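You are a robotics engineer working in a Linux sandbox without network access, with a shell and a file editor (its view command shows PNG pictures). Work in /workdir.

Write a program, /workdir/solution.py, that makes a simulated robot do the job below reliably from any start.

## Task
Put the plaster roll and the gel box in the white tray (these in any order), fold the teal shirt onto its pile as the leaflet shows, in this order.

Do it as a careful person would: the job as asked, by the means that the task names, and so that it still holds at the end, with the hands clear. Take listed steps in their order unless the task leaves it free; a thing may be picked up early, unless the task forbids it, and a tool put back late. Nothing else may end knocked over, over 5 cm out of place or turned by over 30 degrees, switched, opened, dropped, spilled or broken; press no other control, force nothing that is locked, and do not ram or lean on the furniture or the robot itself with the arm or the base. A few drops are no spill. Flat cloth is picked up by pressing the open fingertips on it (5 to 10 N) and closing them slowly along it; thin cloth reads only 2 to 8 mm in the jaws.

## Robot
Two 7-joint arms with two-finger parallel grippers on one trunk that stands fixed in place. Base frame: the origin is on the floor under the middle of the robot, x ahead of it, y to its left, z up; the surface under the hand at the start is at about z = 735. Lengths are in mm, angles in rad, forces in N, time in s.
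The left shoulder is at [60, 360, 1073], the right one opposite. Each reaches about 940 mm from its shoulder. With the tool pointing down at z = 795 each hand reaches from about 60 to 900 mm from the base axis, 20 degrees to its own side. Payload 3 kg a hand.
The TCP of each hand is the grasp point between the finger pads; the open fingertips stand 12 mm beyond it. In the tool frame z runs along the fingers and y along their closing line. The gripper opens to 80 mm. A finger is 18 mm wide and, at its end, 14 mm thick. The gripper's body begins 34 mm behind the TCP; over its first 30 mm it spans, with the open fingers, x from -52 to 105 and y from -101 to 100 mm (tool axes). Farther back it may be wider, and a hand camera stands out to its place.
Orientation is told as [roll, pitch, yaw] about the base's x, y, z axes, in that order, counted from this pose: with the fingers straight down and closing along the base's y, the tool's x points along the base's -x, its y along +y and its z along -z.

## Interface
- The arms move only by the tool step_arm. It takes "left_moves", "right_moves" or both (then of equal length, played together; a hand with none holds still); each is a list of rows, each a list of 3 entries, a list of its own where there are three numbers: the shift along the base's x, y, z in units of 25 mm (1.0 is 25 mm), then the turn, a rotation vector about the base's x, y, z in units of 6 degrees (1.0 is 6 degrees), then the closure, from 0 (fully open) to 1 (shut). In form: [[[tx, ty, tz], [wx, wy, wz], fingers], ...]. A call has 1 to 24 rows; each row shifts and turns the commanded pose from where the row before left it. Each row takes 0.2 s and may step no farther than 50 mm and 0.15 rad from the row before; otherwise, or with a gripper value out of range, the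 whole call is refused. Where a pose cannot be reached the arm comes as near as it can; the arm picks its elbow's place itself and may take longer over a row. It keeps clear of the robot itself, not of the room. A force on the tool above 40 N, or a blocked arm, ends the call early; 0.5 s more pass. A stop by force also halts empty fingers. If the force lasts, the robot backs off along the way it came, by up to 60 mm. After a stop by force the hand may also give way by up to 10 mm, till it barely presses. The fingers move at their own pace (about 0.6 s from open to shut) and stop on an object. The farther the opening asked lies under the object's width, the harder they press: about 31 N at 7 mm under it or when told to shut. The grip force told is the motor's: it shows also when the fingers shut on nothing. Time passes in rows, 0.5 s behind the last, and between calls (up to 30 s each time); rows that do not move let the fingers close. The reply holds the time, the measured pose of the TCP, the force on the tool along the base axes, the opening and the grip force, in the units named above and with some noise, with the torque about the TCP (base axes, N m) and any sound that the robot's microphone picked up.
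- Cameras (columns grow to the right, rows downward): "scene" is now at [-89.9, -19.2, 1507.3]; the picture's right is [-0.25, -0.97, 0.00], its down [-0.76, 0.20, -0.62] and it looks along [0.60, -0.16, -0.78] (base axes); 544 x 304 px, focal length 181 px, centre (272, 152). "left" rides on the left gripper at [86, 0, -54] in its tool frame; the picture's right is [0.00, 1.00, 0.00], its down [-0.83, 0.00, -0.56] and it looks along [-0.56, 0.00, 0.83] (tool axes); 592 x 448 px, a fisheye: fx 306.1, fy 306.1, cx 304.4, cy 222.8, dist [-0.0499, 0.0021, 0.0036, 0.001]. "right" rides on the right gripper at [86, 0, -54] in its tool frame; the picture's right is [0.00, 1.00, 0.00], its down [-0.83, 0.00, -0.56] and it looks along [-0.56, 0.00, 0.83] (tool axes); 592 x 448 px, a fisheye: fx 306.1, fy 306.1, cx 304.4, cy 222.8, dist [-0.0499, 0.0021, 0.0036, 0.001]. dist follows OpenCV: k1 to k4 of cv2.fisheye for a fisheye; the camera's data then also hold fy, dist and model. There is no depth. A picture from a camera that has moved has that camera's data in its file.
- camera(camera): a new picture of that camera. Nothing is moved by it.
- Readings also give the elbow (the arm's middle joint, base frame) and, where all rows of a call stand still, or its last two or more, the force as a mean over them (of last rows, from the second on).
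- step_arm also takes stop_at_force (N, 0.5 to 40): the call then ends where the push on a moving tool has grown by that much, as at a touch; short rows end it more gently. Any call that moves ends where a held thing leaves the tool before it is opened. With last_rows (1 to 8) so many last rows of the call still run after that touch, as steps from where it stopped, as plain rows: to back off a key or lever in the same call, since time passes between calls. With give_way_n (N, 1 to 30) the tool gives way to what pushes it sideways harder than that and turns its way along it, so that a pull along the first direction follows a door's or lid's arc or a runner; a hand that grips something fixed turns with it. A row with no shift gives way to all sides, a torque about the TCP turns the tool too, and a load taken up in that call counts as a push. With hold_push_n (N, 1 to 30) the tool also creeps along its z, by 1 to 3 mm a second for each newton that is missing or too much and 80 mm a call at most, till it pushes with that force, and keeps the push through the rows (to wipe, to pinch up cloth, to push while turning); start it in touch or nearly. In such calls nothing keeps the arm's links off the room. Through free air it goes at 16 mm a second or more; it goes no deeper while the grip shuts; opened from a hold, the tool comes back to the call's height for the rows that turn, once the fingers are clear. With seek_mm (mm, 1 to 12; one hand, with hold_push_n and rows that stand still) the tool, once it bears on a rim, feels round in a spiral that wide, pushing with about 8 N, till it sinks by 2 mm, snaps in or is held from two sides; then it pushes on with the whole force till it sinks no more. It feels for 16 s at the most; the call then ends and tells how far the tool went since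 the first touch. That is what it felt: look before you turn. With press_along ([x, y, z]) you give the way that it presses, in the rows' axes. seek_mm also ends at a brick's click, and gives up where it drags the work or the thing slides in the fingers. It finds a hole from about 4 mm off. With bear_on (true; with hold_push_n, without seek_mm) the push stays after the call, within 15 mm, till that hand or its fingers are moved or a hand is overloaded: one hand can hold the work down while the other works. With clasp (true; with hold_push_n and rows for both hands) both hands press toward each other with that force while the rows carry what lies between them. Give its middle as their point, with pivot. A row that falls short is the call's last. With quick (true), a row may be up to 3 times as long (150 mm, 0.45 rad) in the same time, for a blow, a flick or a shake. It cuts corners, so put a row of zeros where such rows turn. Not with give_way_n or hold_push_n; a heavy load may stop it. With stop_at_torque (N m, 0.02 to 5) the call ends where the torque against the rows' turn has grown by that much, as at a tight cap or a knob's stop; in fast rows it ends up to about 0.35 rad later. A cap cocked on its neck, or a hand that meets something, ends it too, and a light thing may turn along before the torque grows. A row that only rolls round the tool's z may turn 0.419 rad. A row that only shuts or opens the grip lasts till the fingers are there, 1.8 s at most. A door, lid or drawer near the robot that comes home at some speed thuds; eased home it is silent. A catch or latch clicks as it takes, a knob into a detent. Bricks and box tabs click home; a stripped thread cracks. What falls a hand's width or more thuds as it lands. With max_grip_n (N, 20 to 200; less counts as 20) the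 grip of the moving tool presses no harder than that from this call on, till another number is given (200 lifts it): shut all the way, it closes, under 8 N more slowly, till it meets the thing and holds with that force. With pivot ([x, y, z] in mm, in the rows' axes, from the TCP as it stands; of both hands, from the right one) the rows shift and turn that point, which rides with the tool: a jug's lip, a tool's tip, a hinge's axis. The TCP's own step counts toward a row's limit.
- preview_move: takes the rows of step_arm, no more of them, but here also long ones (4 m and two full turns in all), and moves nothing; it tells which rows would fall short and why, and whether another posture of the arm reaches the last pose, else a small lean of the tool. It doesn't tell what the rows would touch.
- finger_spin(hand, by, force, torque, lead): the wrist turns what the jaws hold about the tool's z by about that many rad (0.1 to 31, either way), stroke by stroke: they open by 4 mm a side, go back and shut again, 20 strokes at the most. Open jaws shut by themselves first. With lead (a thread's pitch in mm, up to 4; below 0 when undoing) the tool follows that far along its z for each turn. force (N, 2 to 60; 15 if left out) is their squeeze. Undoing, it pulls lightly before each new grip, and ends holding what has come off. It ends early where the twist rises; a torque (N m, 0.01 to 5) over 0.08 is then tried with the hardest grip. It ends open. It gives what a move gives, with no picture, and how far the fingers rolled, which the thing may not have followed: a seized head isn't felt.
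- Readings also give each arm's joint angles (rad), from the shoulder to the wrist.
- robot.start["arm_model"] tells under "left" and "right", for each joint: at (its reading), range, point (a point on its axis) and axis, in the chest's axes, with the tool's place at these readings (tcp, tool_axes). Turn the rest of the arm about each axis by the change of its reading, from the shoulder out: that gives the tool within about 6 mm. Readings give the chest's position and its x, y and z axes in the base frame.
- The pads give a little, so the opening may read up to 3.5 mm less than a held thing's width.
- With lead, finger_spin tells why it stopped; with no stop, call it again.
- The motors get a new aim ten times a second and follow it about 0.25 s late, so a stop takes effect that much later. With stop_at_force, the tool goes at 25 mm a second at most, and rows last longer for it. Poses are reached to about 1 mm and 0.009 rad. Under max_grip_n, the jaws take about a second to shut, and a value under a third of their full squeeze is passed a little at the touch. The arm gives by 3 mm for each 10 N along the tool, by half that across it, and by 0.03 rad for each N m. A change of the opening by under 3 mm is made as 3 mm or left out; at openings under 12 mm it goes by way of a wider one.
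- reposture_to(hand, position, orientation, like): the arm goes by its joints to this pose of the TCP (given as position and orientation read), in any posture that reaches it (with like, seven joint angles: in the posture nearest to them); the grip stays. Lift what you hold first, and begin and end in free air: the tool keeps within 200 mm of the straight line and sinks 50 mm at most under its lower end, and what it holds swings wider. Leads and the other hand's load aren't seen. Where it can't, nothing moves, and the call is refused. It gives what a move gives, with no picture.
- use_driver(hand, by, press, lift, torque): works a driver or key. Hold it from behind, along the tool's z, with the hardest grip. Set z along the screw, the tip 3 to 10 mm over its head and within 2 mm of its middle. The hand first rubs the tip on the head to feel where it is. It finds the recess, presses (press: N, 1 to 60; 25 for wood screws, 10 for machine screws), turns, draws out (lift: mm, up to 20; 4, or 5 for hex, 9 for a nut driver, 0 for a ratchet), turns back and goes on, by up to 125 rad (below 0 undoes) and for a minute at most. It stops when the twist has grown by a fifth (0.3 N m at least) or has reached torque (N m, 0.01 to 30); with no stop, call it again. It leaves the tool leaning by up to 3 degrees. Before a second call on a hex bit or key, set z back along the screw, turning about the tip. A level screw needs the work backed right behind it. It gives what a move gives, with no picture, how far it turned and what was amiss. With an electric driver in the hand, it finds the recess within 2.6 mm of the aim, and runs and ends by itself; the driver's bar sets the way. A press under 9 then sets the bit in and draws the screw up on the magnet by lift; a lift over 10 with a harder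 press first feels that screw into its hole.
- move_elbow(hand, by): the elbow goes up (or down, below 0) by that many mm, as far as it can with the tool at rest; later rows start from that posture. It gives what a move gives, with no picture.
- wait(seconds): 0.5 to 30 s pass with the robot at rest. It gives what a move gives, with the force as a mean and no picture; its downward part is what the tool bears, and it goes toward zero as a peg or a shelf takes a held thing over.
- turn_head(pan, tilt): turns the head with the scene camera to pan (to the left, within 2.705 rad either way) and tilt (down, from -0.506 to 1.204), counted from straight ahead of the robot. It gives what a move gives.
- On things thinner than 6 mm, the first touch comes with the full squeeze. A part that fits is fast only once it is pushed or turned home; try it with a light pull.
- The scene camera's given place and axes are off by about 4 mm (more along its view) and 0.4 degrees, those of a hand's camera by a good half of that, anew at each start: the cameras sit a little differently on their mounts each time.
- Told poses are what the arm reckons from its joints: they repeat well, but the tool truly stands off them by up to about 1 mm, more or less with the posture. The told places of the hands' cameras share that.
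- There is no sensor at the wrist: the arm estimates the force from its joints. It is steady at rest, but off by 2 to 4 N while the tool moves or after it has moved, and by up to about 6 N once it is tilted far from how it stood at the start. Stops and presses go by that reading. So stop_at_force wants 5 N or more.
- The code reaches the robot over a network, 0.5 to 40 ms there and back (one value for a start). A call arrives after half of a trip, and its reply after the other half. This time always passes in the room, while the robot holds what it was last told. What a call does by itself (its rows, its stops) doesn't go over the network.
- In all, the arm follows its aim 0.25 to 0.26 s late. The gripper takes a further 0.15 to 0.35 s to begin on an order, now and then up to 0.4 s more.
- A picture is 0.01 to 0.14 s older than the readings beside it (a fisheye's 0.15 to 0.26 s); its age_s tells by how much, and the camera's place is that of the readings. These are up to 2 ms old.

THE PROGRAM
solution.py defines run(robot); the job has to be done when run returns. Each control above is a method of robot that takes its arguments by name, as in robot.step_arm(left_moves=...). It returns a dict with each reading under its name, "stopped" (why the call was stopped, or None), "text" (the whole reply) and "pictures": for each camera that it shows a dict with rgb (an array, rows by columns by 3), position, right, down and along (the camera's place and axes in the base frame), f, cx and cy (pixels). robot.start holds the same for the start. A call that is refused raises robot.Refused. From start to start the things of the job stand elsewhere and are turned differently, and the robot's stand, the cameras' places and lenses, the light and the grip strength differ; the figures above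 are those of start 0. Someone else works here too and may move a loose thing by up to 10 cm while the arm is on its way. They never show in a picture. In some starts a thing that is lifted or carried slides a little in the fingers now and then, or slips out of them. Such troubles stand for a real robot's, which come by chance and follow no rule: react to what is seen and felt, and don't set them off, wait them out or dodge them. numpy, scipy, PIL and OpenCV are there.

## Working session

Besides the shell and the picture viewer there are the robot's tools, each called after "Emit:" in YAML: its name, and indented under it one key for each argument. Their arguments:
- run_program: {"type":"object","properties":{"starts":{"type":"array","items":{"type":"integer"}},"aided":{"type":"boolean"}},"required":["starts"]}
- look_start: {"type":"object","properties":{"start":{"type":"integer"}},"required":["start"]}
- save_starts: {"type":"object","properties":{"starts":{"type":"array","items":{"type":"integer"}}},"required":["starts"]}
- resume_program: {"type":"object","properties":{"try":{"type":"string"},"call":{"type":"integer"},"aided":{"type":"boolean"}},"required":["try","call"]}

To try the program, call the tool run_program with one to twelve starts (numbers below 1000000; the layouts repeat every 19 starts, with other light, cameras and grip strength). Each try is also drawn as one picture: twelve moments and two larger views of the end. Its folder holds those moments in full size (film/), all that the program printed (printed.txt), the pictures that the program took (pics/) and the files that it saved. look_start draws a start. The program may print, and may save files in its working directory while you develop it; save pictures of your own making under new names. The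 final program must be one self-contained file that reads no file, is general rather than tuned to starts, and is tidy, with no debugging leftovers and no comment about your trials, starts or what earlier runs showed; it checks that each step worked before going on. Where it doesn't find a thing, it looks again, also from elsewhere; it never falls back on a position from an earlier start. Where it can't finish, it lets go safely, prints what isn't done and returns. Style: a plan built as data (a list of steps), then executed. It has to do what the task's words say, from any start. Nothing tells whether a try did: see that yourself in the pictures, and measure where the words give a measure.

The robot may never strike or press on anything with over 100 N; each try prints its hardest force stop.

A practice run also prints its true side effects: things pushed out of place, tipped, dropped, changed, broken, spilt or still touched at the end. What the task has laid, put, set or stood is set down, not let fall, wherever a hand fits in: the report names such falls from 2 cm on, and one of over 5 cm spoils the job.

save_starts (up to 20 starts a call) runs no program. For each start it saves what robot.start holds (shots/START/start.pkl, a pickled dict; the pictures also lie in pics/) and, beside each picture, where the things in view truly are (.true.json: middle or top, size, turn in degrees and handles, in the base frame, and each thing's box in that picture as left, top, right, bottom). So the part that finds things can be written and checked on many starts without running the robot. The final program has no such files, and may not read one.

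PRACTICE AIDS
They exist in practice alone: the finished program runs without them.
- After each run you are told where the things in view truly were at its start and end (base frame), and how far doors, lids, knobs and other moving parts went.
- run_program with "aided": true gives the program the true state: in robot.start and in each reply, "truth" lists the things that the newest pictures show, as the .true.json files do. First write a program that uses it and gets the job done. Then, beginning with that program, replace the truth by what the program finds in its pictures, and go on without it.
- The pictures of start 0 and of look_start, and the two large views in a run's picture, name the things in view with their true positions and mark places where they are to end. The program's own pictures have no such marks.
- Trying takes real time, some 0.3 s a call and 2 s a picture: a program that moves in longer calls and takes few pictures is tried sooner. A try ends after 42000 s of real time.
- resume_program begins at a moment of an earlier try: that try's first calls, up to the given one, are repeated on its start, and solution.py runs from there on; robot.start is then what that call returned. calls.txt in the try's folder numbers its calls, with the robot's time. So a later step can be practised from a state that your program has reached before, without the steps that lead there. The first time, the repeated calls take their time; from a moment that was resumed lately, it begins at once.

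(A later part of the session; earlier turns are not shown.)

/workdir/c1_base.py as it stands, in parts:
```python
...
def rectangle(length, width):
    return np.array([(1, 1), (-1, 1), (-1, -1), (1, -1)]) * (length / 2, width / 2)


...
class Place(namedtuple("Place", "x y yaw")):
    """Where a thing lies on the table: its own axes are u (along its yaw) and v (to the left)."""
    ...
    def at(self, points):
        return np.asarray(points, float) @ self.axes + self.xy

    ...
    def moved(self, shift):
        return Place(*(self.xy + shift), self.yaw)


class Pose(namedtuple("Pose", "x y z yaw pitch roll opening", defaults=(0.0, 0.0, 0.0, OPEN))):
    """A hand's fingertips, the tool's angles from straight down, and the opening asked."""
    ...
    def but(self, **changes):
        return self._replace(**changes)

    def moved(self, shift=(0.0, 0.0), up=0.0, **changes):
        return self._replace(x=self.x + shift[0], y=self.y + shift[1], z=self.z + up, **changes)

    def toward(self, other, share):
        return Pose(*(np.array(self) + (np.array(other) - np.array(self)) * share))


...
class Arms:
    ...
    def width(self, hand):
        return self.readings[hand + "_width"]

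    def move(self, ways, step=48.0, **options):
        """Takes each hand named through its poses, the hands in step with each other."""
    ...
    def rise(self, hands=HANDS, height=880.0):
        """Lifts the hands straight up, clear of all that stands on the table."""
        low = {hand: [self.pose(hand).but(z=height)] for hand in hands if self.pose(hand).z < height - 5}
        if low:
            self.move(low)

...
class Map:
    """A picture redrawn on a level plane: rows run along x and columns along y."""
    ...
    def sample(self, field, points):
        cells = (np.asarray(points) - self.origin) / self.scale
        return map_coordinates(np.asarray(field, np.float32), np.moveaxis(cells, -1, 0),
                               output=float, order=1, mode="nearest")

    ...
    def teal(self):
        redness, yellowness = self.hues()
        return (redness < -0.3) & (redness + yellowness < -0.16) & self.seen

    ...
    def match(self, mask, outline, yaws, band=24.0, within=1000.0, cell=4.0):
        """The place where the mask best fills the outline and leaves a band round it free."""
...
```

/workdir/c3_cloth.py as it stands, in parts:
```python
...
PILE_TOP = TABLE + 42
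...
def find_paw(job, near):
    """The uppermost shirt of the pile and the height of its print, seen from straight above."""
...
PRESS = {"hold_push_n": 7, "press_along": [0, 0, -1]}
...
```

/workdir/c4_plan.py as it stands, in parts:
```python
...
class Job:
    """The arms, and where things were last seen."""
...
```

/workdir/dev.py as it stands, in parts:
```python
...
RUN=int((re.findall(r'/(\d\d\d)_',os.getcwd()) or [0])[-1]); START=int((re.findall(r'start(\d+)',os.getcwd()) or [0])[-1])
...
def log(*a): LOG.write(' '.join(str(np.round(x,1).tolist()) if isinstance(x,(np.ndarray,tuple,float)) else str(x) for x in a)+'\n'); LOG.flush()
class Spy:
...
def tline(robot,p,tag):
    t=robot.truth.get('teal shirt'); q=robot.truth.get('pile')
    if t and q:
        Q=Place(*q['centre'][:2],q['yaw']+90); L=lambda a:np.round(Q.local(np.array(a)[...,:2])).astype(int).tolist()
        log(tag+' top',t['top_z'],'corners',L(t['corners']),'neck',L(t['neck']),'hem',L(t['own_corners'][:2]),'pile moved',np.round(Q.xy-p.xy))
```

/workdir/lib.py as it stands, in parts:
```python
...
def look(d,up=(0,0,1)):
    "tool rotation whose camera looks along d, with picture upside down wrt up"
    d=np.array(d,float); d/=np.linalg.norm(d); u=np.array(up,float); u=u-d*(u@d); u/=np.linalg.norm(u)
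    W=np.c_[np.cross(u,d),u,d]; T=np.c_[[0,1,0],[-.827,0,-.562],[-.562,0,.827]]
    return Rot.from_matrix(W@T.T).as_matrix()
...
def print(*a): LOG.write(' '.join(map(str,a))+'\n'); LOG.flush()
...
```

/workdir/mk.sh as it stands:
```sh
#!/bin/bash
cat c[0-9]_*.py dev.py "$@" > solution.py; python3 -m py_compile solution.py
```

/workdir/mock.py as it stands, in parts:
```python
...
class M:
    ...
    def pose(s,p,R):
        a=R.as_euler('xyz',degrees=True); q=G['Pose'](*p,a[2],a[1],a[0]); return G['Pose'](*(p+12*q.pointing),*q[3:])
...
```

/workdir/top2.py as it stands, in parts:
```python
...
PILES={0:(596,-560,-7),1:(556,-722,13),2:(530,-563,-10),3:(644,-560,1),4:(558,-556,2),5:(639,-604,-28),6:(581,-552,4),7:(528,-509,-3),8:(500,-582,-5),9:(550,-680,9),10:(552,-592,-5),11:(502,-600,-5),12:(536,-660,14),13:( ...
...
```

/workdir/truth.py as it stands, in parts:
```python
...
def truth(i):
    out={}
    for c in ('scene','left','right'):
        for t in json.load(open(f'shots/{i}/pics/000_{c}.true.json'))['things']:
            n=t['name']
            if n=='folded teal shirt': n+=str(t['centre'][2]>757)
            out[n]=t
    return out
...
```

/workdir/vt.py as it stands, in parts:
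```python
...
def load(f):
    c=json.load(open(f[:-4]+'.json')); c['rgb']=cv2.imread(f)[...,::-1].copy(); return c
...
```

View /workdir/v/a.png

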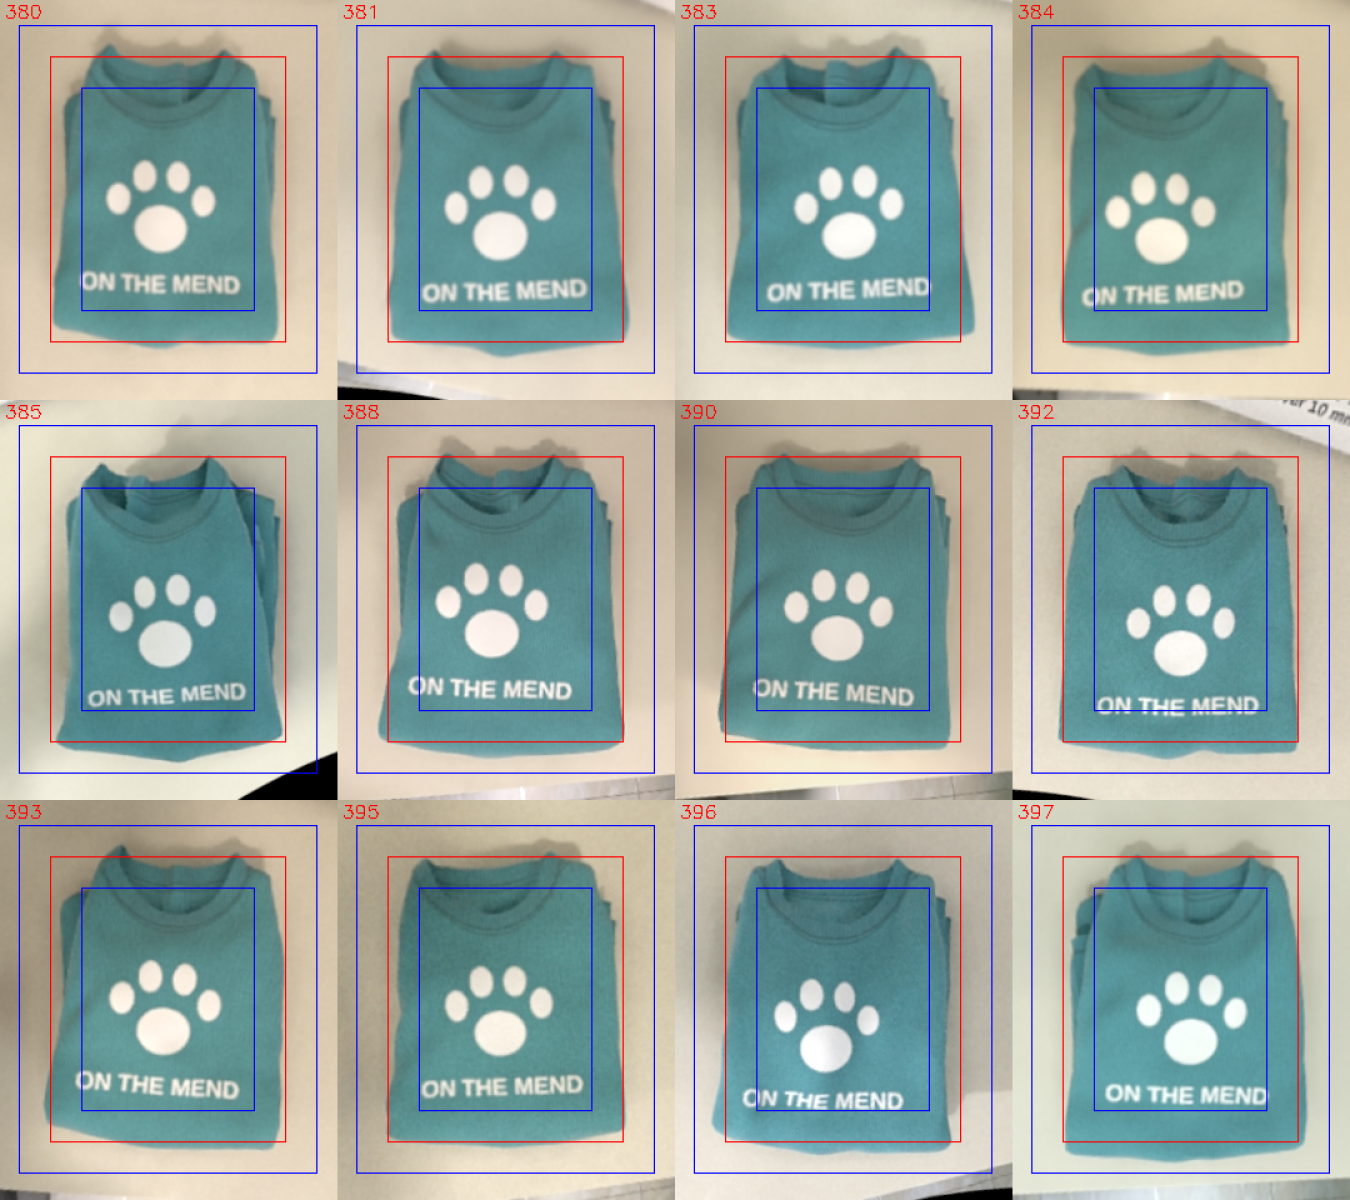

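```bash
cd /workdir && cat c2_tray.py; for s in 380 393 395 381; do echo $s $(awk '{printf "%s:%s ", $2, substr($4,1,1)}' runs/041_start$s/calls.txt | cut -c1-420); done; ls runs/041_start393 runs/041_start393/pics | tr '\n' ' ' | cut -c1-1500
```

```text
# ---------------------------------------------------------------------------- the tray

TRAY = rectangle(160, 130)
TRAY_INSIDE = np.array([75.0, 60.0])    # half the length and width of its floor
TRAY_FLOOR = TABLE + 4
TRAY_RIM = TABLE + 30

# One way that a thing can lie: its outline from above, its height and its width across v.
Lie = namedtuple("Lie", "outline height width round")
Thing = namedtuple("Thing", "name slot colour lies")
Sighting = namedtuple("Sighting", "place lie")

ROLL = Thing("plaster roll", (40, 0),
             lambda redness, yellowness: (redness > 0.13) & (yellowness > 0.04) & (yellowness < 2 * redness + 0.1),
             [Lie(22 * heading(np.arange(0, 360, 15)).T, 25, 44, True), Lie(rectangle(44, 25), 36, 25, False)])
BOX = Thing("gel box", (-30, 0),
            lambda redness, yellowness: (yellowness > 0.45) & (redness < 0.22) & (redness > -0.25),
            [Lie(rectangle(85, 32), 26, 32, False), Lie(rectangle(85, 26), 32, 26, False)])
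THINGS = (ROLL, BOX)
LOOKOUTS = ((545, 130), (470, 0), (640, 130), (480, 270), (640, -60), (540, -250), (420, 130))


def in_tray(tray, points):
    return bool(np.all(np.abs(tray.local(points)) < TRAY_INSIDE + 5))


def spot_tray(picture, near, within, yaws=range(-90, 90, 6)):
    """How much like the tray the best patch that is whiter than the table looks, and its place."""
    view = Map(picture, TRAY_RIM, near, 300, 1.5)
    redness, yellowness = view.hues_off_table()
    whiteness = -(redness + yellowness)
    coloured = (np.hypot(redness, yellowness) > 0.3) | (whiteness < -0.12)
    view.seen &= cv2.dilate(coloured.astype(np.uint8), np.ones((5, 5))) == 0
    best = (-1.0, None, None)
    for least in (0.025, 0.05, 0.08, 0.13):
        mask = (whiteness > least) & view.seen
        best = max(best, (*view.match(mask, TRAY, yaws, 16, within), mask), key=lambda entry: entry[0])
    score, guess, mask = best
    tray, share = view.fit(mask, along_line(TRAY, 4, closed=True), guess)
    return score * (share > 0.45), tray


def follow_tray(picture, tray):
    """The tray's place now.  With things in it, it shows less clearly, so only a plain move counts."""
    stayed, _ = spot_tray(picture, tray.xy, 6, [tray.yaw])
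    moved, there = spot_tray(picture, tray.xy, 130)
    return there if moved > max(0.6, stayed + 0.08) else tray


def spot_thing(picture, thing, near, tray, slack=3.0):
    """The thing's place and lie in a picture, or None: a patch of its colour, size and shape."""
    view = Map(picture, TABLE + 25, near, 300)
    mask = (thing.colour(*view.hues_off_table()) & view.seen).astype(np.uint8)
    mask = cv2.morphologyEx(cv2.morphologyEx(mask, cv2.MORPH_OPEN, np.ones((2, 2))), cv2.MORPH_CLOSE, np.ones((5, 5)))
    count, labels, stats, _ = cv2.connectedComponentsWithStats(mask)
    ways = heading(np.arange(0, 360, 10))
    best = (slack, None)
    for label in range(1, count):
        patch = labels == label
        if not 500 < stats[label, cv2.CC_STAT_AREA] < 6000 or (cv2.dilate(patch.astype(np.uint8), np.ones((5, 5))) > view.seen).any():
            continue
        points = view.points(patch)
        extents = (points @ ways).max(axis=0)
        middle = points.mean(axis=0)
        long_way = bearing(np.linalg.eigh(np.cov(points.T))[1][:, 1])
        foot = TRAY_FLOOR if in_tray(tray, [middle]) else TABLE
        for rank, lie in enumerate(thing.lies):
            def misfit(values):
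                corners = Place(*values).at(lie.outline)
                shown = np.vstack([view.lowered(corners, z) for z in (foot, foot + lie.height)])
                return (shown @ ways).max(axis=0) - extents

            result = least_squares(misfit, (*middle, long_way))
            error = np.sqrt(np.mean(result.fun ** 2)) + 0.8 * rank
            if error < best[0]:
                best = (error, Sighting(Place(*result.x), lie))
    return best[1]


def find_tray(job):
    for height, likeness in ((1065, 0.72), (990, 0.66)):
        for point in LOOKOUTS:
            score, tray = spot_tray(job.arms.look("left", point, height), np.add(point, (40, 0)), 220)
            if score > likeness:
                job.tray = tray
                return
    raise Trouble("the tray was not found")


def survey_things(job, wanted):
    """Looks from one place after another till the wanted thing has been seen."""
    sightings = {}
    for count, point in enumerate(LOOKOUTS * 2):
        picture = job.arms.look("left", point, 1065 if count < len(LOOKOUTS) else 990)
        if count == 0:
            job.tray = follow_tray(picture, job.tray)
        for thing in THINGS:
            sighting = spot_thing(picture, thing, np.add(point, (40, 0)), job.tray, 3.0 + 0.3 * count)
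            if sighting:
                sightings.setdefault(thing.name, sighting)
        if wanted.name in sightings:
            return sightings
    raise Trouble(f"the {wanted.name} was not found")


def covered_by(sighting):
    """Points all over the patch of table that a thing covers."""
    rim = along_line(sighting.lie.outline, 4, closed=True)
    return sighting.place.at(np.vstack([rim * share for share in (1.0, 0.7, 0.35)]))


def finger_prints(lie):
    """Points round the two fingers as they stand open beside a thing."""
    return along_line(rectangle(18, lie.width + 38), 4, closed=True)


def free_slot(tray, thing, lie, taken):
    """A place in the tray with room for the thing and the fingers, near its usual one."""
    footprint = np.vstack([covered_by(Sighting(Place(0, 0, 0), lie)), finger_prints(lie)])
    usual_yaw = 0 if lie.round else 90

    def merit(slot):
        points = slot.at(footprint)
        room = min(10, (TRAY_INSIDE - np.abs(points)).min(), cdist(tray.at(points), taken).min())
        return room - np.linalg.norm(slot.xy - thing.slot) / 50 - 0.5 * (slot.yaw != usual_yaw)

    slot = max((Place(u, v, yaw) for u in range(-50, 51, 10) for v in range(-30, 31, 10) for yaw in (0, 90)), key=merit)
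    return Place(*tray.at(slot.xy), tray.yaw + slot.yaw)


def easy_yaw(hand, yaw):
    """Of the two tool yaws that close along the same line, the one well within the wrist's range."""
    middle = -45 * SIDE[hand]
    return middle + wrapped(yaw - middle, 180)


def grasp_of(hand, sighting, obstacles):
    """The pose that takes a thing by its width, with the fingers clear of its neighbours."""
    place, lie = sighting

    def merit(yaw):
        return min(25, cdist(Place(*place.xy, yaw).at(finger_prints(lie)), obstacles).min()) - abs(yaw) / 20

    yaw = max(range(-90, 91, 10), key=merit) if lie.round else place.yaw
    return leaned(hand, Pose(*place.xy, TABLE + 10, easy_yaw(hand, yaw), opening=lie.width + 20))


def pick_up(job, hand, thing, sighting, obstacles):
    """Looks at the thing from close by, then grips it.  Gives how it lies, or None if it was missed."""
    arms = job.arms
    arms.park([other for other in HANDS if other != hand])
    for _ in range(4):
        grasp = grasp_of(hand, sighting, obstacles)
        arms.travel({hand: leaned(hand, grasp.but(z=860))}, rest=4)
        closer = spot_thing(arms.picture(hand), thing, grasp.xy, job.tray, 5.0)
        if closer is None:
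            return None
        off, sighting = np.linalg.norm(closer.place.xy - grasp.xy), closer
        if off < 10:
            break
    grasp = grasp_of(hand, sighting, obstacles)
    if not (arms.move({hand: [grasp.but(z=TABLE + 50)]}) and arms.move({hand: [grasp]}, stop_at_force=10)):
        return None
    arms.move({hand: [grasp.but(opening=0)]}, max_grip_n=20)
    return sighting.lie if abs(arms.width(hand) - sighting.lie.width) < 9 else None


def open_on(arms, hand, width):
    """Opens the fingers a little wider than what they hold, and sees that they have."""
    for extra in (10, 14, 20):
        arms.move({hand: [arms.pose(hand).but(opening=min(OPEN, width + extra))]}, max_grip_n=200)
        if arms.width(hand) > width + 5:
            return


def carry(arms, hand, slot):
    """Takes the held thing just over the tray's rim to the slot and lowers it till it touches."""
    begin, width = arms.pose(hand), arms.width(hand)
    end = leaned(hand, Pose(*slot.xy, begin.z + TRAY_FLOOR - TABLE - 1, easy_yaw(hand, slot.yaw), opening=0))
    lifted = begin.moved(up=42)
    over = end.but(z=lifted.z)
    arrived = arms.move({hand: [lifted, lifted.but(yaw=end.yaw, pitch=end.pitch), over]}, step=35)
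    if arms.width(hand) < width - 8:
        return
    if arrived:
        arms.move({hand: [end]}, stop_at_force=8)
    if arms.pose(hand).z > end.z + 12:
        arms.move({hand: [arms.pose(hand).but(z=lifted.z), lifted]}, step=35)
        arms.move({hand: [begin]}, stop_at_force=8)


def put_in_tray(job, thing):
    """Moves the thing into the tray, and again from wherever it lies till it is seen in there."""
    arms = job.arms
    for _ in range(7):
        sightings = survey_things(job, thing)
        sighting = sightings.pop(thing.name)
        if in_tray(job.tray, covered_by(sighting)):
            return
        rim = job.tray.at(along_line(TRAY, 4, closed=True))
        obstacles = np.vstack([rim, *map(covered_by, sightings.values())])
        hand = "left" if reaches("left", grasp_of("left", sighting, obstacles)) else "right"
        lie = pick_up(job, hand, thing, sighting, obstacles)
        if lie:
            carry(arms, hand, free_slot(job.tray, thing, lie, obstacles))
        open_on(arms, hand, max(arms.width(hand), sighting.lie.width))
        arms.rise()
    raise Trouble(f"the {thing.name} would not go into the tray")
380 1.8:s 3.9:s 3.9:c 5.7:s 5.8:c 9.2:s 9.2:c 10.4:s 12.6:s 13.8:s 16.0:s 18.1:s 19.0:s 20.1:s 22.4:s 22.4:c 24.9:s 24.9:c 28.4:s 28.4:c 29.7:s 31.8:s 33.0:s 36.3:s 38.7:s 39.8:s 41.0:s 44.7:s 44.7:c 47.2:s 47.2:c 49.7:s 52.2:s 52.2:c 56.0:s 56.0:c 57.5:s 61.0:s 65.3:s 67.9:s 69.8:s 72.9:s 75.8:s 75.8:c 78.0:s 78.0:c 82.4:s 84.4:r 84.4:c 86.5:s 90.0:s 93.4:s 96.6:s 97.8:s 100.3:s 103.2:s 103.2:c 105.5:s 105.5:c 109.9:s 1
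393 2.2:s 4.3:s 4.3:c 6.8:s 6.9:c 9.6:s 9.6:c 12.4:s 12.4:c 14.9:s 14.9:c 20.6:s 20.7:c 21.8:s 24.0:s 25.2:s 30.1:s 32.5:s 33.4:s 35.3:s 38.6:s 38.6:c 41.1:s 41.1:c 44.4:s 44.5:c 46.1:s 48.2:s 49.5:s 53.7:s 56.3:s 57.4:s 58.5:s 62.4:s 62.5:c 65.5:s 65.5:c 68.3:s 68.4:c 70.6:s 70.6:c 73.1:s 75.6:s 75.6:c 79.0:s 79.0:c 80.3:s 83.9:s 87.2:s 89.3:s 90.6:s 93.3:s 96.2:s 96.3:c 98.4:s 98.4:c 103.0:s 105.1:r 105.1:c 106.6:s 110
395 2.6:s 4.7:s 4.8:c 6.7:s 6.7:c 9.9:s 10.0:c 11.2:s 13.4:s 14.7:s 17.3:s 19.4:s 20.3:s 21.5:s 23.8:s 23.9:c 26.3:s 26.3:c 29.6:s 29.6:c 30.8:s 32.9:s 34.2:s 37.7:s 40.1:s 41.3:s 42.4:s 46.2:s 46.2:c 48.8:s 48.8:c 51.5:s 54.0:s 54.1:c 58.5:s 58.5:c 60.1:s 64.0:s 67.7:s 70.5:s 72.4:s 75.5:s 78.5:s 78.5:c 80.7:s 80.7:c 85.3:s 87.4:r 87.4:c 89.6:s 93.2:s 96.6:s 99.3:s 101.3:s 104.6:s 107.5:s 107.6:c 110.6:s 110.6:c 115.0:s
381 1.2:s 2.9:s 3.0:c 4.9:s 4.9:c 8.7:s 8.8:c 10.0:s 12.2:s 13.8:s 17.2:s 19.4:s 20.5:s 21.7:s 24.0:s 24.1:c 26.5:s 26.6:c 30.2:s 30.3:c 31.4:s 33.5:s 35.1:s 40.0:s 42.4:s 43.3:s 44.5:s 48.4:s 48.4:c 50.9:s 51.0:c 53.5:s 56.0:s 56.1:c 60.3:s 60.4:c 61.9:s 65.2:s 69.2:s 71.4:s 72.7:s 75.7:s 78.5:s 78.5:c 80.8:s 80.8:c 85.3:s 85.3:c 86.8:s 90.2:s 93.7:s 95.7:s 96.9:s 99.5:s 102.2:s 102.3:c 104.5:s 104.5:c 109.0:s 109.0:c 1
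runs/041_start393: calls.txt film film.png pics printed.txt solution.py  runs/041_start393/pics: 000_left.json 000_left.png 000_right.json 000_right.png 000_scene.json 000_scene.png 003_left.json 003_left.png 006_left.json 006_left.png 008_left.json 008_left.png 011_left.json 011_left.png 013_left.json 013_left.png 016_left.json 016_left.png 027_left.json 027_left.png 030_left.json 030_left.png 032_left.json 032_left.png 044_left.json 044_left.png 046_left.json 046_left.png 049_left.json 049_left.png 051_left.json 051_left.png 055_right.json 055_right.png 057_right.json 057_right.png 068_right.json 068_right.png 070_right.json 070_right.png 074_right.json 074_right.png 085_right.json 085_right.png 087_right.json 087_right.png 091_right.json 091_right.png 102_right.json 102_right.png 104_right.json 104_right.png 106_right.json 106_right.png 109_right.json 109_right.png 111_right.json 111_right.png 113_right.json 113_right.png 120_right.json 120_right.png 128_right.json 128_right.png 142_right.json 142_right.png 143_right.json 143_right.png 
```

View /workdir/runs/041_start393/film.png

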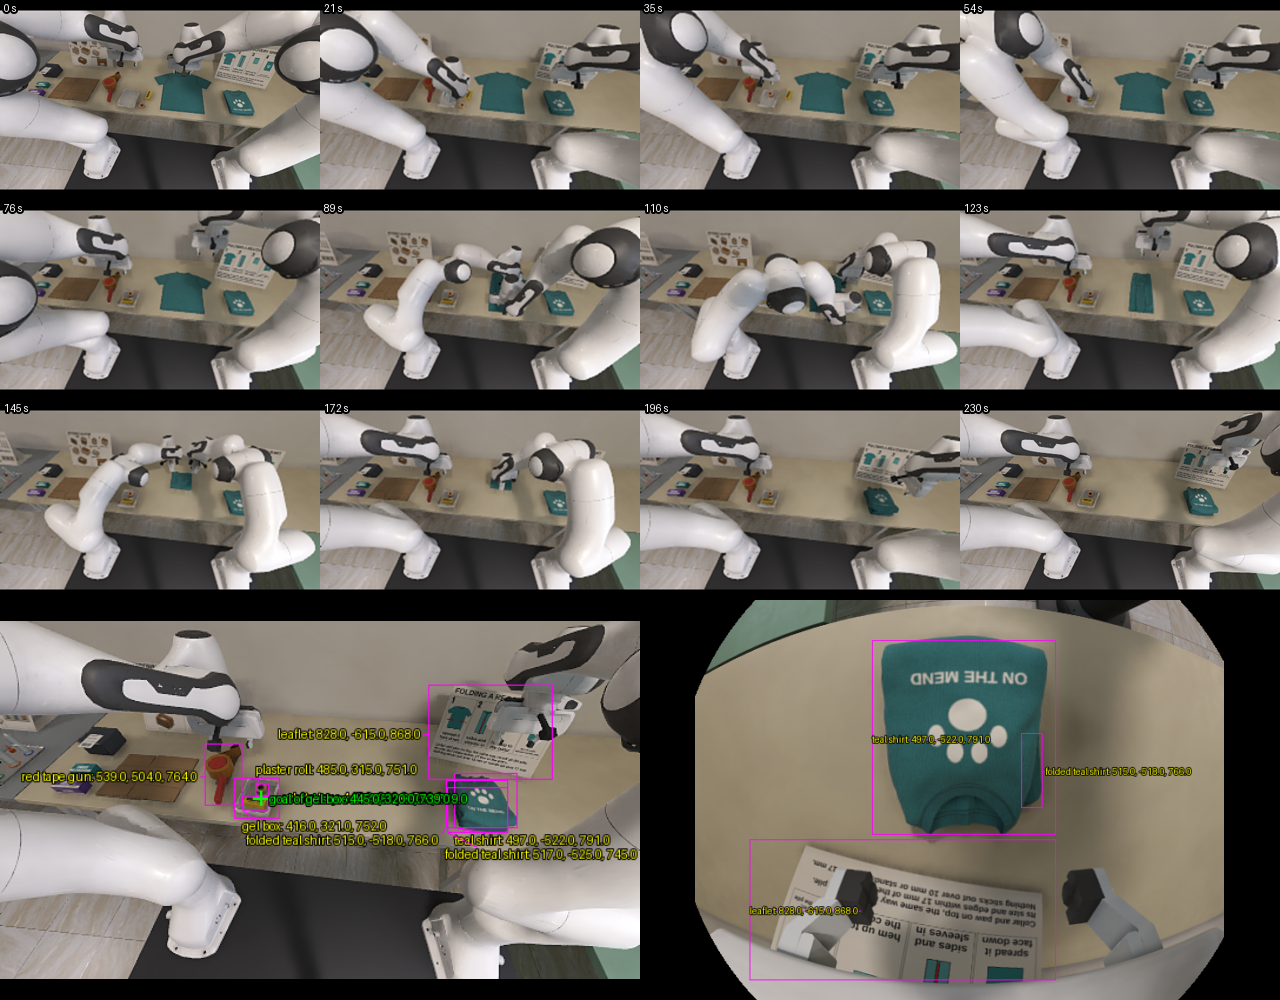

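```bash
cd /workdir && cat pk.py | head -40; cat vt.py | head -20; grep -h "^T top" runs/034_start36[2468]/log.txt runs/034_start37[02]/log.txt | cut -c1-170; grep -h "^Z" runs/034_start362/log.txt | tail -1 | cut -c1-700; python3 -c "
import json;print(json.load(open('runs/034_start362/truth.json'))['pile'])"
```

```text
# packet on the table (with pinch line), laid before smoothing, final
from vt import *
import os
exec(open('top2.py').read().split('\n')[3])
class J: pass
cols=[]; S=os.environ.get('S')
def crop(v,Q):
    g=np.dstack(np.meshgrid(np.arange(-150,150.),np.arange(-125,125.),indexing='ij')); P=Q.at(g)
    im=np.dstack([v.sample(v.rgb[...,c],P) for c in range(3)]); im=np.clip(255*(im/np.percentile(im,97)*.9)**.7,0,255).astype(np.uint8).copy()
    cv2.rectangle(im,(125-94,150-114),(125+94,150+114),(255,0,0),1); cv2.line(im,(125,0),(125,300),(255,255,0),1)
    return im[::-1,::-1,::-1].copy()
def edges(v,Q):
    P=Q.local(v.points(v.teal())); P=P[(abs(P)<150).all(1)]; lo,hi=np.percentile(P,[.05,99.95],axis=0)
    c=[(lambda a:(a.max()+a.min())/2)(P[abs(P[:,0]-u)<2][:,1]) for u in(-90,0,60)]
    return 'u %4d %4d v %4d %4d c %3d %3d %3d'%(lo[0],hi[0],lo[1],hi[1],*c)
for d in runs(int(sys.argv[1])):
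    k=re.findall(r'start(\d+)',d)[0]
    if S and k not in S.split(','): continue
    R=sorted(glob.glob(d+'/pics/*_right.png')); Q=Place(*PILES[int(k)%19])
    p=load(R[-6]); j=J(); j.arms=J(); j.arms.look=lambda *a:p
    v=Map(p,747,np.array(p['position'][:2]),300); s,g=v.match(v.teal(),rectangle(215,180),[0],within=150)
    j.shirt=Place(*g.at((-330,0)),0); sg=find_packet(j)
    a,b=(Map(load(R[i]),790,Q.xy,300) for i in(-3,-1))
    print(k,'yaw %3d'%sg.place.yaw,edges(sg.view,sg.place),'| laid',edges(a,Q),'| end',edges(b,Q))
    im=np.vstack([crop(sg.view,sg.place),crop(a,Q),crop(b,Q)]); cv2.putText(im,k,(3,14),0,.5,(0,0,255),1); cols.append(im)
sc=float(os.environ.get('SC',.8)); cv2.imwrite('v/a.png',cv2.resize(np.hstack(cols[:6]),None,fx=sc,fy=sc,interpolation=cv2.INTER_AREA))
import json,cv2,numpy as np,glob,re,sys
G={}; exec(''.join(open(f).read() for f in sorted(glob.glob('c[0-9]_*.py'))),G); globals().update(G)
def load(f):
    c=json.load(open(f[:-4]+'.json')); c['rgb']=cv2.imread(f)[...,::-1].copy(); return c
def runs(n): return sorted(glob.glob(f'runs/{n:03d}_*'),key=lambda s:int(re.findall(r'start(\d+)',s)[0]))
def sheet(ims,cols,name='v/a.png',sc=1):
    ims=[np.clip(i if i.ndim==3 else np.dstack([i]*3),0,255).astype(np.uint8)[::-1,::-1,::-1] for i in ims]
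    while len(ims)%cols: ims.append(ims[0]*0)
    cv2.imwrite(name,cv2.resize(np.vstack([np.hstack(ims[i:i+cols]) for i in range(0,len(ims),cols)]),None,fx=sc,fy=sc,interpolation=cv2.INTER_AREA))
T top 818.0 corners [[109, -91], [110, 66], [-88, 93], [-102, -95]] neck [116, -14] hem [[73, 22], [75, -55]] pile moved [1.0, -2.0]
T top 815.0 corners [[114, -72], [134, 50], [-94, 99], [-97, -84]] neck [118, 6] hem [[75, 17], [74, -46]] pile moved [-1.0, -3.0]
T top 817.0 corners [[118, 56], [-97, 89], [-107, -97], [112, -66]] neck [112, -8] hem [[82, 49], [57, -42]] pile moved [-0.0, -0.0]
T top 814.0 corners [[131, 61], [-102, 98], [-107, -82], [109, -70]] neck [113, 8] hem [[73, 19], [59, -39]] pile moved [-1.0, -3.0]
T top 810.0 corners [[101, -81], [116, 68], [-106, 98], [-116, -79]] neck [110, -2] hem [[73, 22], [66, -49]] pile moved [0.0, -3.0]
T top 812.0 corners [[105, 76], [-104, 98], [-116, -88], [105, -74]] neck [104, 7] hem [[68, 34], [71, -39]] pile moved [1.0, -2.0]
Z 818.0 {'centre': [548.0, -730.0, 792.0], 'corners': [[683.0, -786.0, 766.0], [648.0, -633.0, 782.0], [449.0, -651.0, 793.0], [478.0, -837.0, 799.0]], 'top_z': 818.0, 'own_corners': [[622.0, -684.0, 782.0], [642.0, -759.0, 779.0], [579.0, -719.0, 795.0], [576.0, -770.0, 791.0]], 'lies_open': 0.28, 'neck': [672.0, -710.0, 778.0]}
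{'name': 'folded teal shirt', 'centre': [556.0, -722.0, 766.0], 'size': [189.0, 229.0, 21.0], 'yaw': -77.0, 'tilt': 0, 'foot_top_z': [756.0, 777.0]}
```

```bash
cd /workdir && cat > cmp.py <<'E'
# cmp.py RUN STARTS : pile before | packet on the table (mirrored) | pile after, each at its own height
from vt import *
exec(open('top2.py').read().split('\n')[3])
rows=[]
def cell(p,z,Q,txt):
    v=Map(p,z,Q.xy,300); g=np.dstack(np.meshgrid(np.arange(-135,135.),np.arange(-115,115.),indexing='ij')); P=Q.at(g)
    im=np.dstack([v.sample(v.rgb[...,c],P) for c in range(3)]); im=np.clip(255*(im/np.percentile(im,60)*.55)**.9,0,255).astype(np.uint8).copy()
    cv2.rectangle(im,(115-94,135-114),(115+94,135+114),(255,0,0),1); im=im[::-1,::-1,::-1].copy(); cv2.putText(im,txt,(3,14),0,.5,(0,0,255),1); return im
for k in sys.argv[2].split(','):
    R=sorted(glob.glob(f'runs/{int(sys.argv[1]):03d}_start{k}/pics/*_right.png')); Q=Place(*PILES[int(k)%19])
    p=load(R[-6]); v=Map(p,747,np.array(p['position'][:2]),250); s,g=v.match(v.teal(),rectangle(215,180),np.arange(-10,11,2))
    rows.append(np.vstack([cell(load(R[-8]),762,Q,k+' pile'),cell(p,747,g,'table'),cell(load(R[-1]),790,Q,'laid')]))
cv2.imwrite('v/a.png',cv2.resize(np.hstack(rows),None,fx=1.3,fy=1.3))
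E
python3 cmp.py 41 380,383,385,388,397
```

```text
(no output)
```

View /workdir/v/a.png

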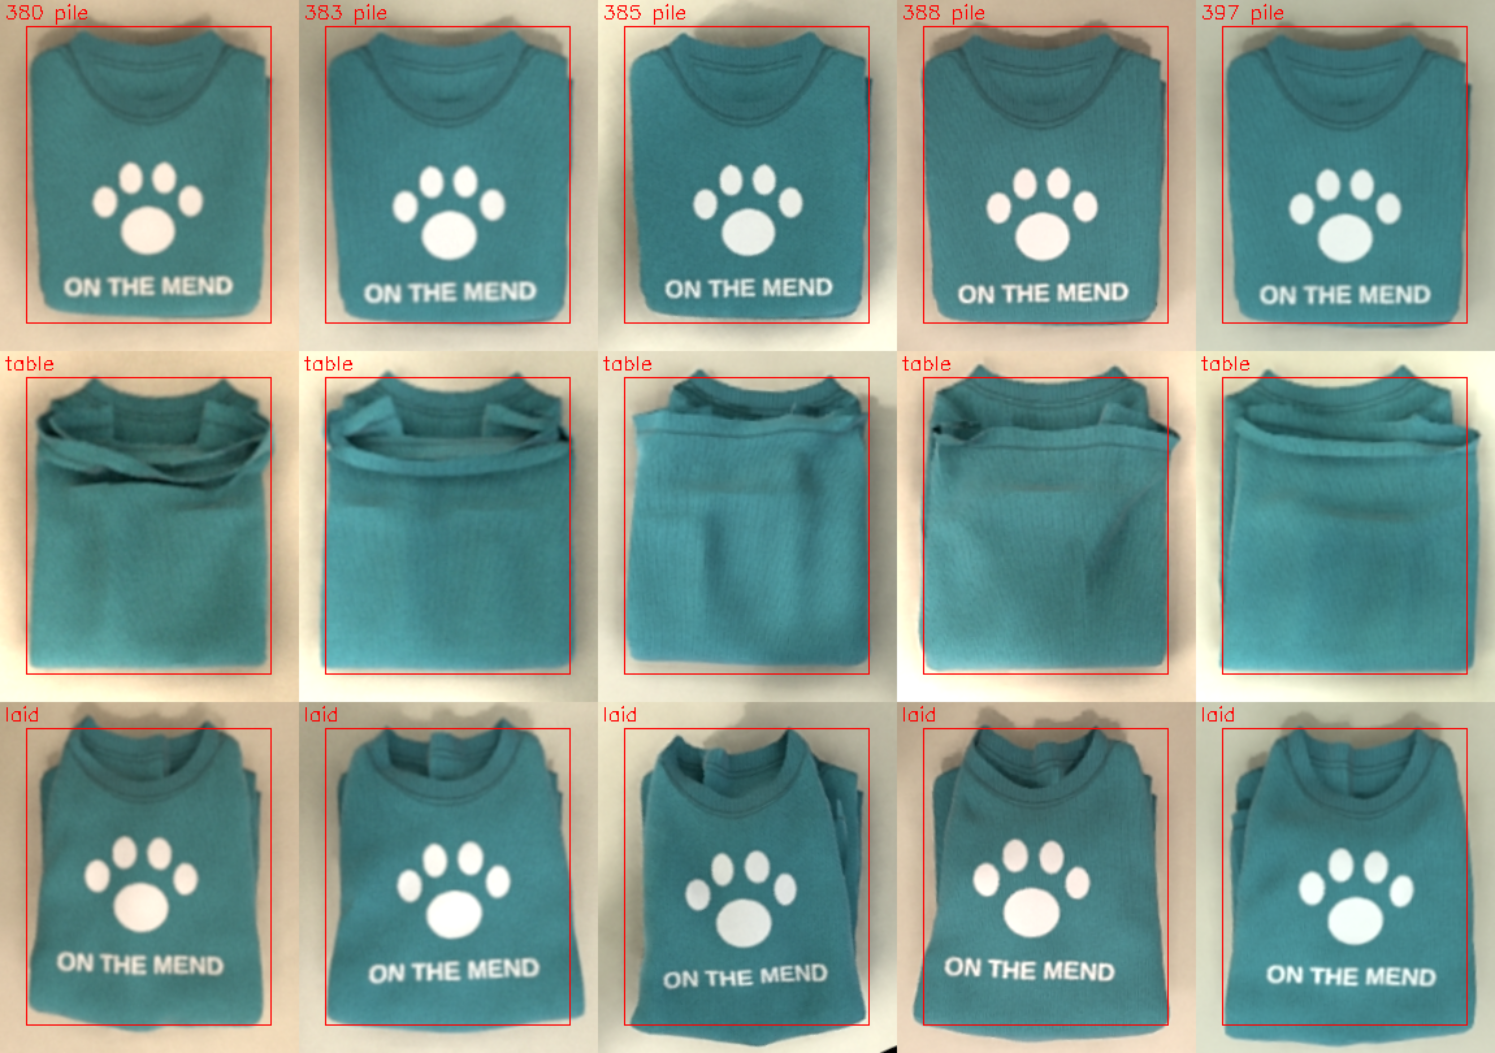

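```bash
cd /workdir && cat > col.py <<'E'
# col.py RUN STARTS : collar end before (top) and after (bottom) smoothing
from vt import *
exec(open('top2.py').read().split('\n')[3])
def cell(p,z,Q,txt):
    v=Map(p,z,Q.xy,200,.5); g=np.dstack(np.meshgrid(np.arange(0,135.,.6),np.arange(-105,105.,.6),indexing='ij')); P=Q.at(g)
    im=np.dstack([v.sample(v.rgb[...,c],P) for c in range(3)]); im=np.clip(255*(im/np.percentile(im,60)*.6)**1.0,0,255).astype(np.uint8).copy()
    for u in(60,86): cv2.line(im,(int((105-38)/.6),int(u/.6)),(int((105+38)/.6),int(u/.6)),(255,255,0),1)
    im=im[::-1,::-1,::-1].copy(); cv2.putText(im,txt,(3,14),0,.5,(0,0,255),1); return im
cols=[]
for k in sys.argv[2].split(','):
    R=sorted(glob.glob(f'runs/{int(sys.argv[1]):03d}_start{k}/pics/*_right.png')); Q=Place(*PILES[int(k)%19])
    cols.append(np.vstack([cell(load(R[i]),795,Q,k+t) for i,t in((-3,' before'),(-1,' after'))]))
cv2.imwrite('v/a.png',np.vstack([np.hstack(cols[i:i+4]) for i in range(0,len(cols),4)]))
E
python3 col.py 41 380,383,385,388,397,392,381,395
```

```text
(no output)
```

View /workdir/v/a.png

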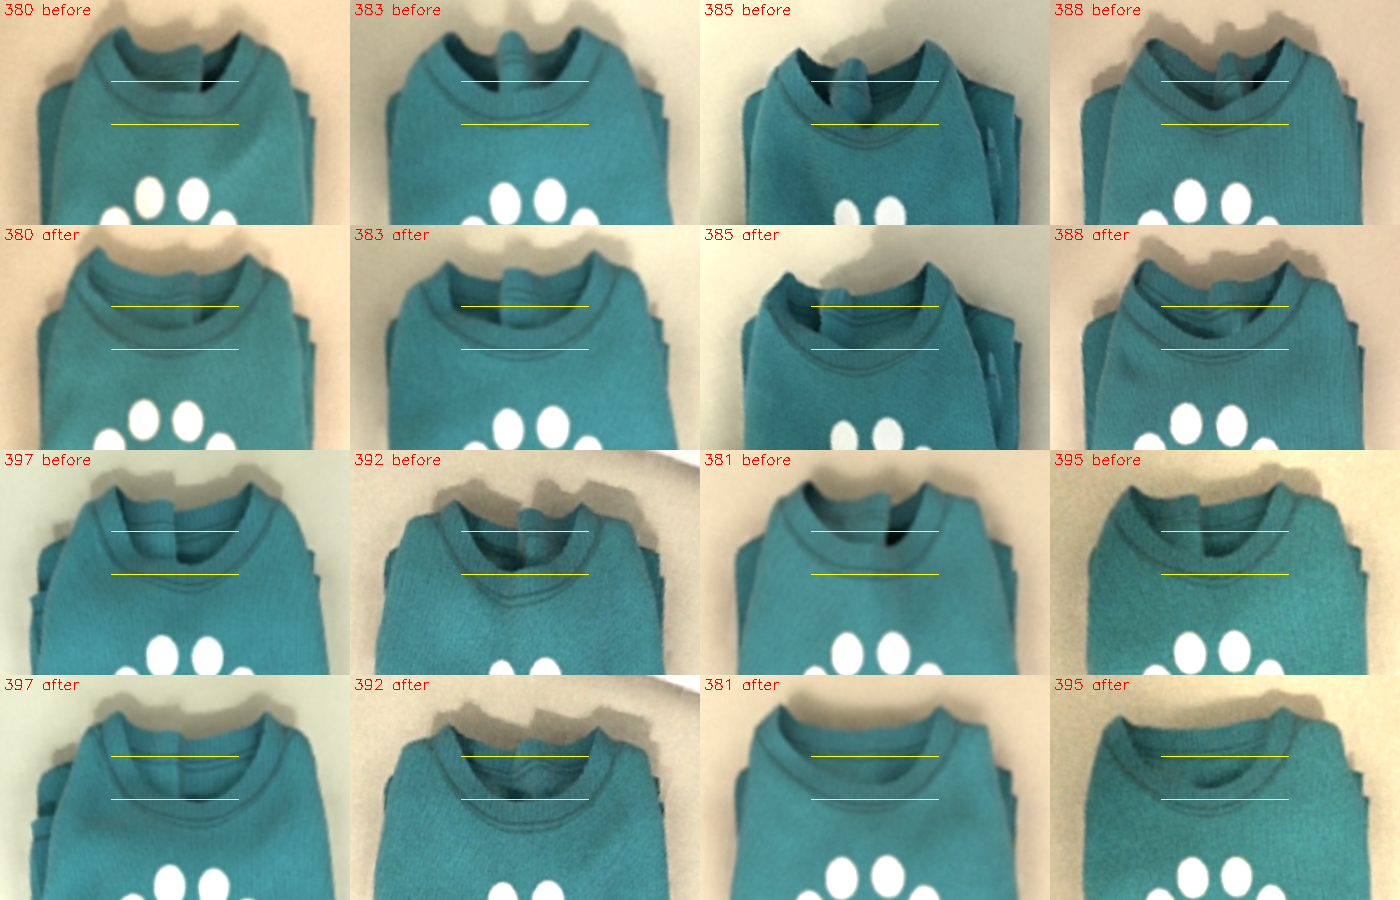

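```bash
cd /workdir
for s in 385 383 388 392; do echo $s; tail -19 runs/041_start$s/calls.txt | awk '{printf "%s:%s ", $1, substr($4,1,1)}'; echo; done
(sed -n 4p top2.py; cat <<'E'
def shot(robot,job,n):
    arms=job.arms; Q=job.pile; p=arms.look('right',Q.xy+(30,0),1010); v=Map(p,795,Q.xy,200,.5)
    g=np.dstack(np.meshgrid(np.arange(-130,135.,.75),np.arange(-110,110.,.75),indexing='ij')); P=Q.at(g)
    im=np.dstack([v.sample(v.rgb[...,c],P) for c in range(3)]); im=np.clip(255*(im/np.percentile(im,50)*.55),0,255).astype(np.uint8)
    cv2.imwrite(f'r{n}.png',im[::-1,::-1,::-1]); tline(robot,Q,'T')
def run(robot):
    robot=Spy(robot); job=Job(robot); arms=job.arms; job.pile=Place(*PILES[START%19])
    laid=find_paw(job,job.pile.xy)[0]; shot(robot,job,0)
    for n,part in enumerate(WAYS[RUN]):
        for u,v,o0,o1,push in part:
            spot=Pose(*laid.at((u,v)),PILE_TOP+28,job.pile.yaw,opening=o0)
            arms.move({'right':[spot.moved(up=50),spot]})
            arms.move({'right':[spot]*5+[spot.toward(spot.but(opening=o1),k/6) for k in range(1,7)]},**{**PRESS,'hold_push_n':push})
            log('T  z',round(arms.pose('right').z),'w',arms.width('right'),'F',round(arms.readings['right_force'][2]))
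            arms.rise(['right'],PILE_TOP+80)
        shot(robot,job,n+1)
    for l in [l for l in open('log.txt') if l.startswith('T')]: print(l.replace(',','').replace('corners','').split('hem')[0].strip())
E
) > rz.py
cat > rzv.py <<'E'
N=lambda o=40,f=5,u=82:(u,0,o,80,f)
WAYS={42:[[N()],[N()],[(45,0,30,76,5),(-104,0,40,76,5)]],
43:[[N(50,8)],[N(50,8)],[(45,0,30,76,5),(-104,0,40,76,5)]]}
E
cat > rzs.py <<'E'
import cv2,sys,numpy as np,glob
rows=[]
for run in sys.argv[1].split(','):
    fs=sorted(glob.glob(f'runs/{int(run):03d}_start*/r[0-9].png')); c=[]
    for f in fs:
        im=cv2.imread(f)[:int(sys.argv[2])].copy(); cv2.putText(im,run+' '+f[-10:-7]+' '+f[-6:-4],(3,14),0,.5,(0,0,255),1); c.append(im)
    while len(c)<5: c.append(c[0]*0)
    rows.append(np.hstack(c[:5]))
cv2.imwrite('v/a.png',np.vstack(rows))
E
./mk.sh rz.py rzv.py; head -3 rz.py | cut -c1-100
```

```text
385
86:s 87:s 88:s 89:s 90:r 91:c 92:s 93:s 94:s 95:s 96:s 97:s 98:s 99:s 100:s 101:s 102:s 103:c 104:c 
383
86:s 87:s 88:s 89:s 90:s 91:c 92:s 93:s 94:s 95:s 96:s 97:s 98:s 99:s 100:s 101:s 102:s 103:c 104:c 
388
86:s 87:s 88:s 89:s 90:r 91:c 92:s 93:s 94:s 95:s 96:s 97:s 98:s 99:s 100:s 101:s 102:s 103:c 104:c 
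392
85:s 86:s 87:s 88:s 89:s 90:c 91:s 92:s 93:s 94:s 95:s 96:s 97:s 98:s 99:s 100:s 101:s 102:c 103:c 
PILES={0:(596,-560,-7),1:(556,-722,13),2:(530,-563,-10),3:(644,-560,1),4:(558,-556,2),5:(639,-604,-2
def shot(robot,job,n):
    arms=job.arms; Q=job.pile; p=arms.look('right',Q.xy+(30,0),1010); v=Map(p,795,Q.xy,200,.5)
```

Emit:
resume_program:
  try: "041_start385"
  call: 91
  aided: true

```text
start 385: the program ran to its end; ended at 229 s after 25 calls; force stops 0; side effects: none; picture: runs/042_start385/film.png
truly, at the start (base frame, mm): plaster roll middle [537.0, 46.0, 747.0], turned -126.0 degrees; shirt tray top [546.0, 180.0, 739.0], turned -86.0 degrees; gel box middle [766.0, 127.0, 748.0], turned -107.0 degrees; teal shirt middle [711.0, -200.0, 737.0], its own corners (two of the hem, then the upper outer ends) [[479.0, -367.0, 737.0], [480.0, -34.0, 737.0], [826.0, 52.0, 738.0], [826.0, -453.0, 738.0]], the middle of its top edge [914.0, -200.0, 737.0], 100% lying open; white tray middle [546.0, 180.0, 750.0], turned -86.0 degrees; red tape gun middle [639.0, 404.0, 764.0], turned 10.0 degrees; folded teal shirt middle [639.0, -604.0, 766.0], turned -118.0 degrees; folded teal shirt middle [632.0, -606.0, 745.0], turned -120.0 degrees
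truly, at the end (base frame, mm): plaster roll middle [584.0, 179.0, 751.0], turned -102.0 degrees; shirt tray top [546.0, 180.0, 739.0], turned -86.0 degrees; gel box middle [512.0, 172.0, 752.0], turned -86.0 degrees; teal shirt middle [617.0, -589.0, 791.0], its own corners (two of the hem, then the upper outer ends) [[706.0, -613.0, 783.0], [672.0, -664.0, 783.0], [661.0, -536.0, 799.0], [622.0, -645.0, 786.0]], the middle of its top edge [731.0, -646.0, 783.0], 26% lying open; folded teal shirt middle [639.0, -604.0, 766.0], turned -118.0 degrees; folded teal shirt middle [632.0, -606.0, 745.0], turned -120.0 degrees; white tray middle [546.0, 180.0, 750.0], turned -86.0 degrees; leaflet middle [948.0, -719.0, 868.0], turned -101.0 degrees; red tape gun middle [639.0, 404.0, 764.0], turned 10.0 degrees; brown carton right bottom flap middle [523.0, 610.0, 739.0], turned to -0.0 degrees (shut 90.0, open 0.0); brown carton back bottom flap middle [519.0, 640.0, 746.0], turned to 0.0 degrees (shut 90.0, open 0.0); brown carton right wall middle [605.0, 610.0, 739.0], turned to 2.0 degrees (shut 90.0, open 0.0)
truly, parts that move: brown carton right wall turns from 90 (shut) to 0 (open) degrees: 2 at the start, 2 to 2 on the way, 2 at the end; brown carton right bottom flap turns from 90 (shut) to 0 (open) degrees: -0 at the start, -0 to -0 on the way, -0 at the end; brown carton right top flap turns from 90 (shut) to 0 (open) degrees: -0 at the start, -0 to -0 on the way, -0 at the end; brown carton back bottom flap turns from 90 (shut) to 0 (open) degrees: 0 at the start, 0 to 0 on the way, 0 at the end
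T top 818.0  [[98 67] [-113 91] [-111 -87] [111 -39]] neck [99 8]
T  z 782 w 79.4 F 3
T top 817.0  [[104 67] [-113 91] [-116 -83] [121 -39]] neck [104 8]
T  z 780 w 79.4 F 5
T top 816.0  [[117 59] [-111 91] [-116 -83] [114 -46]] neck [102 9]
T  z 788 w 75.2 F 5
T  z 789 w 75.6 F 3
T top 814.0  [[119 55] [-112 91] [-111 -87] [114 -49]] neck [101 6]
```

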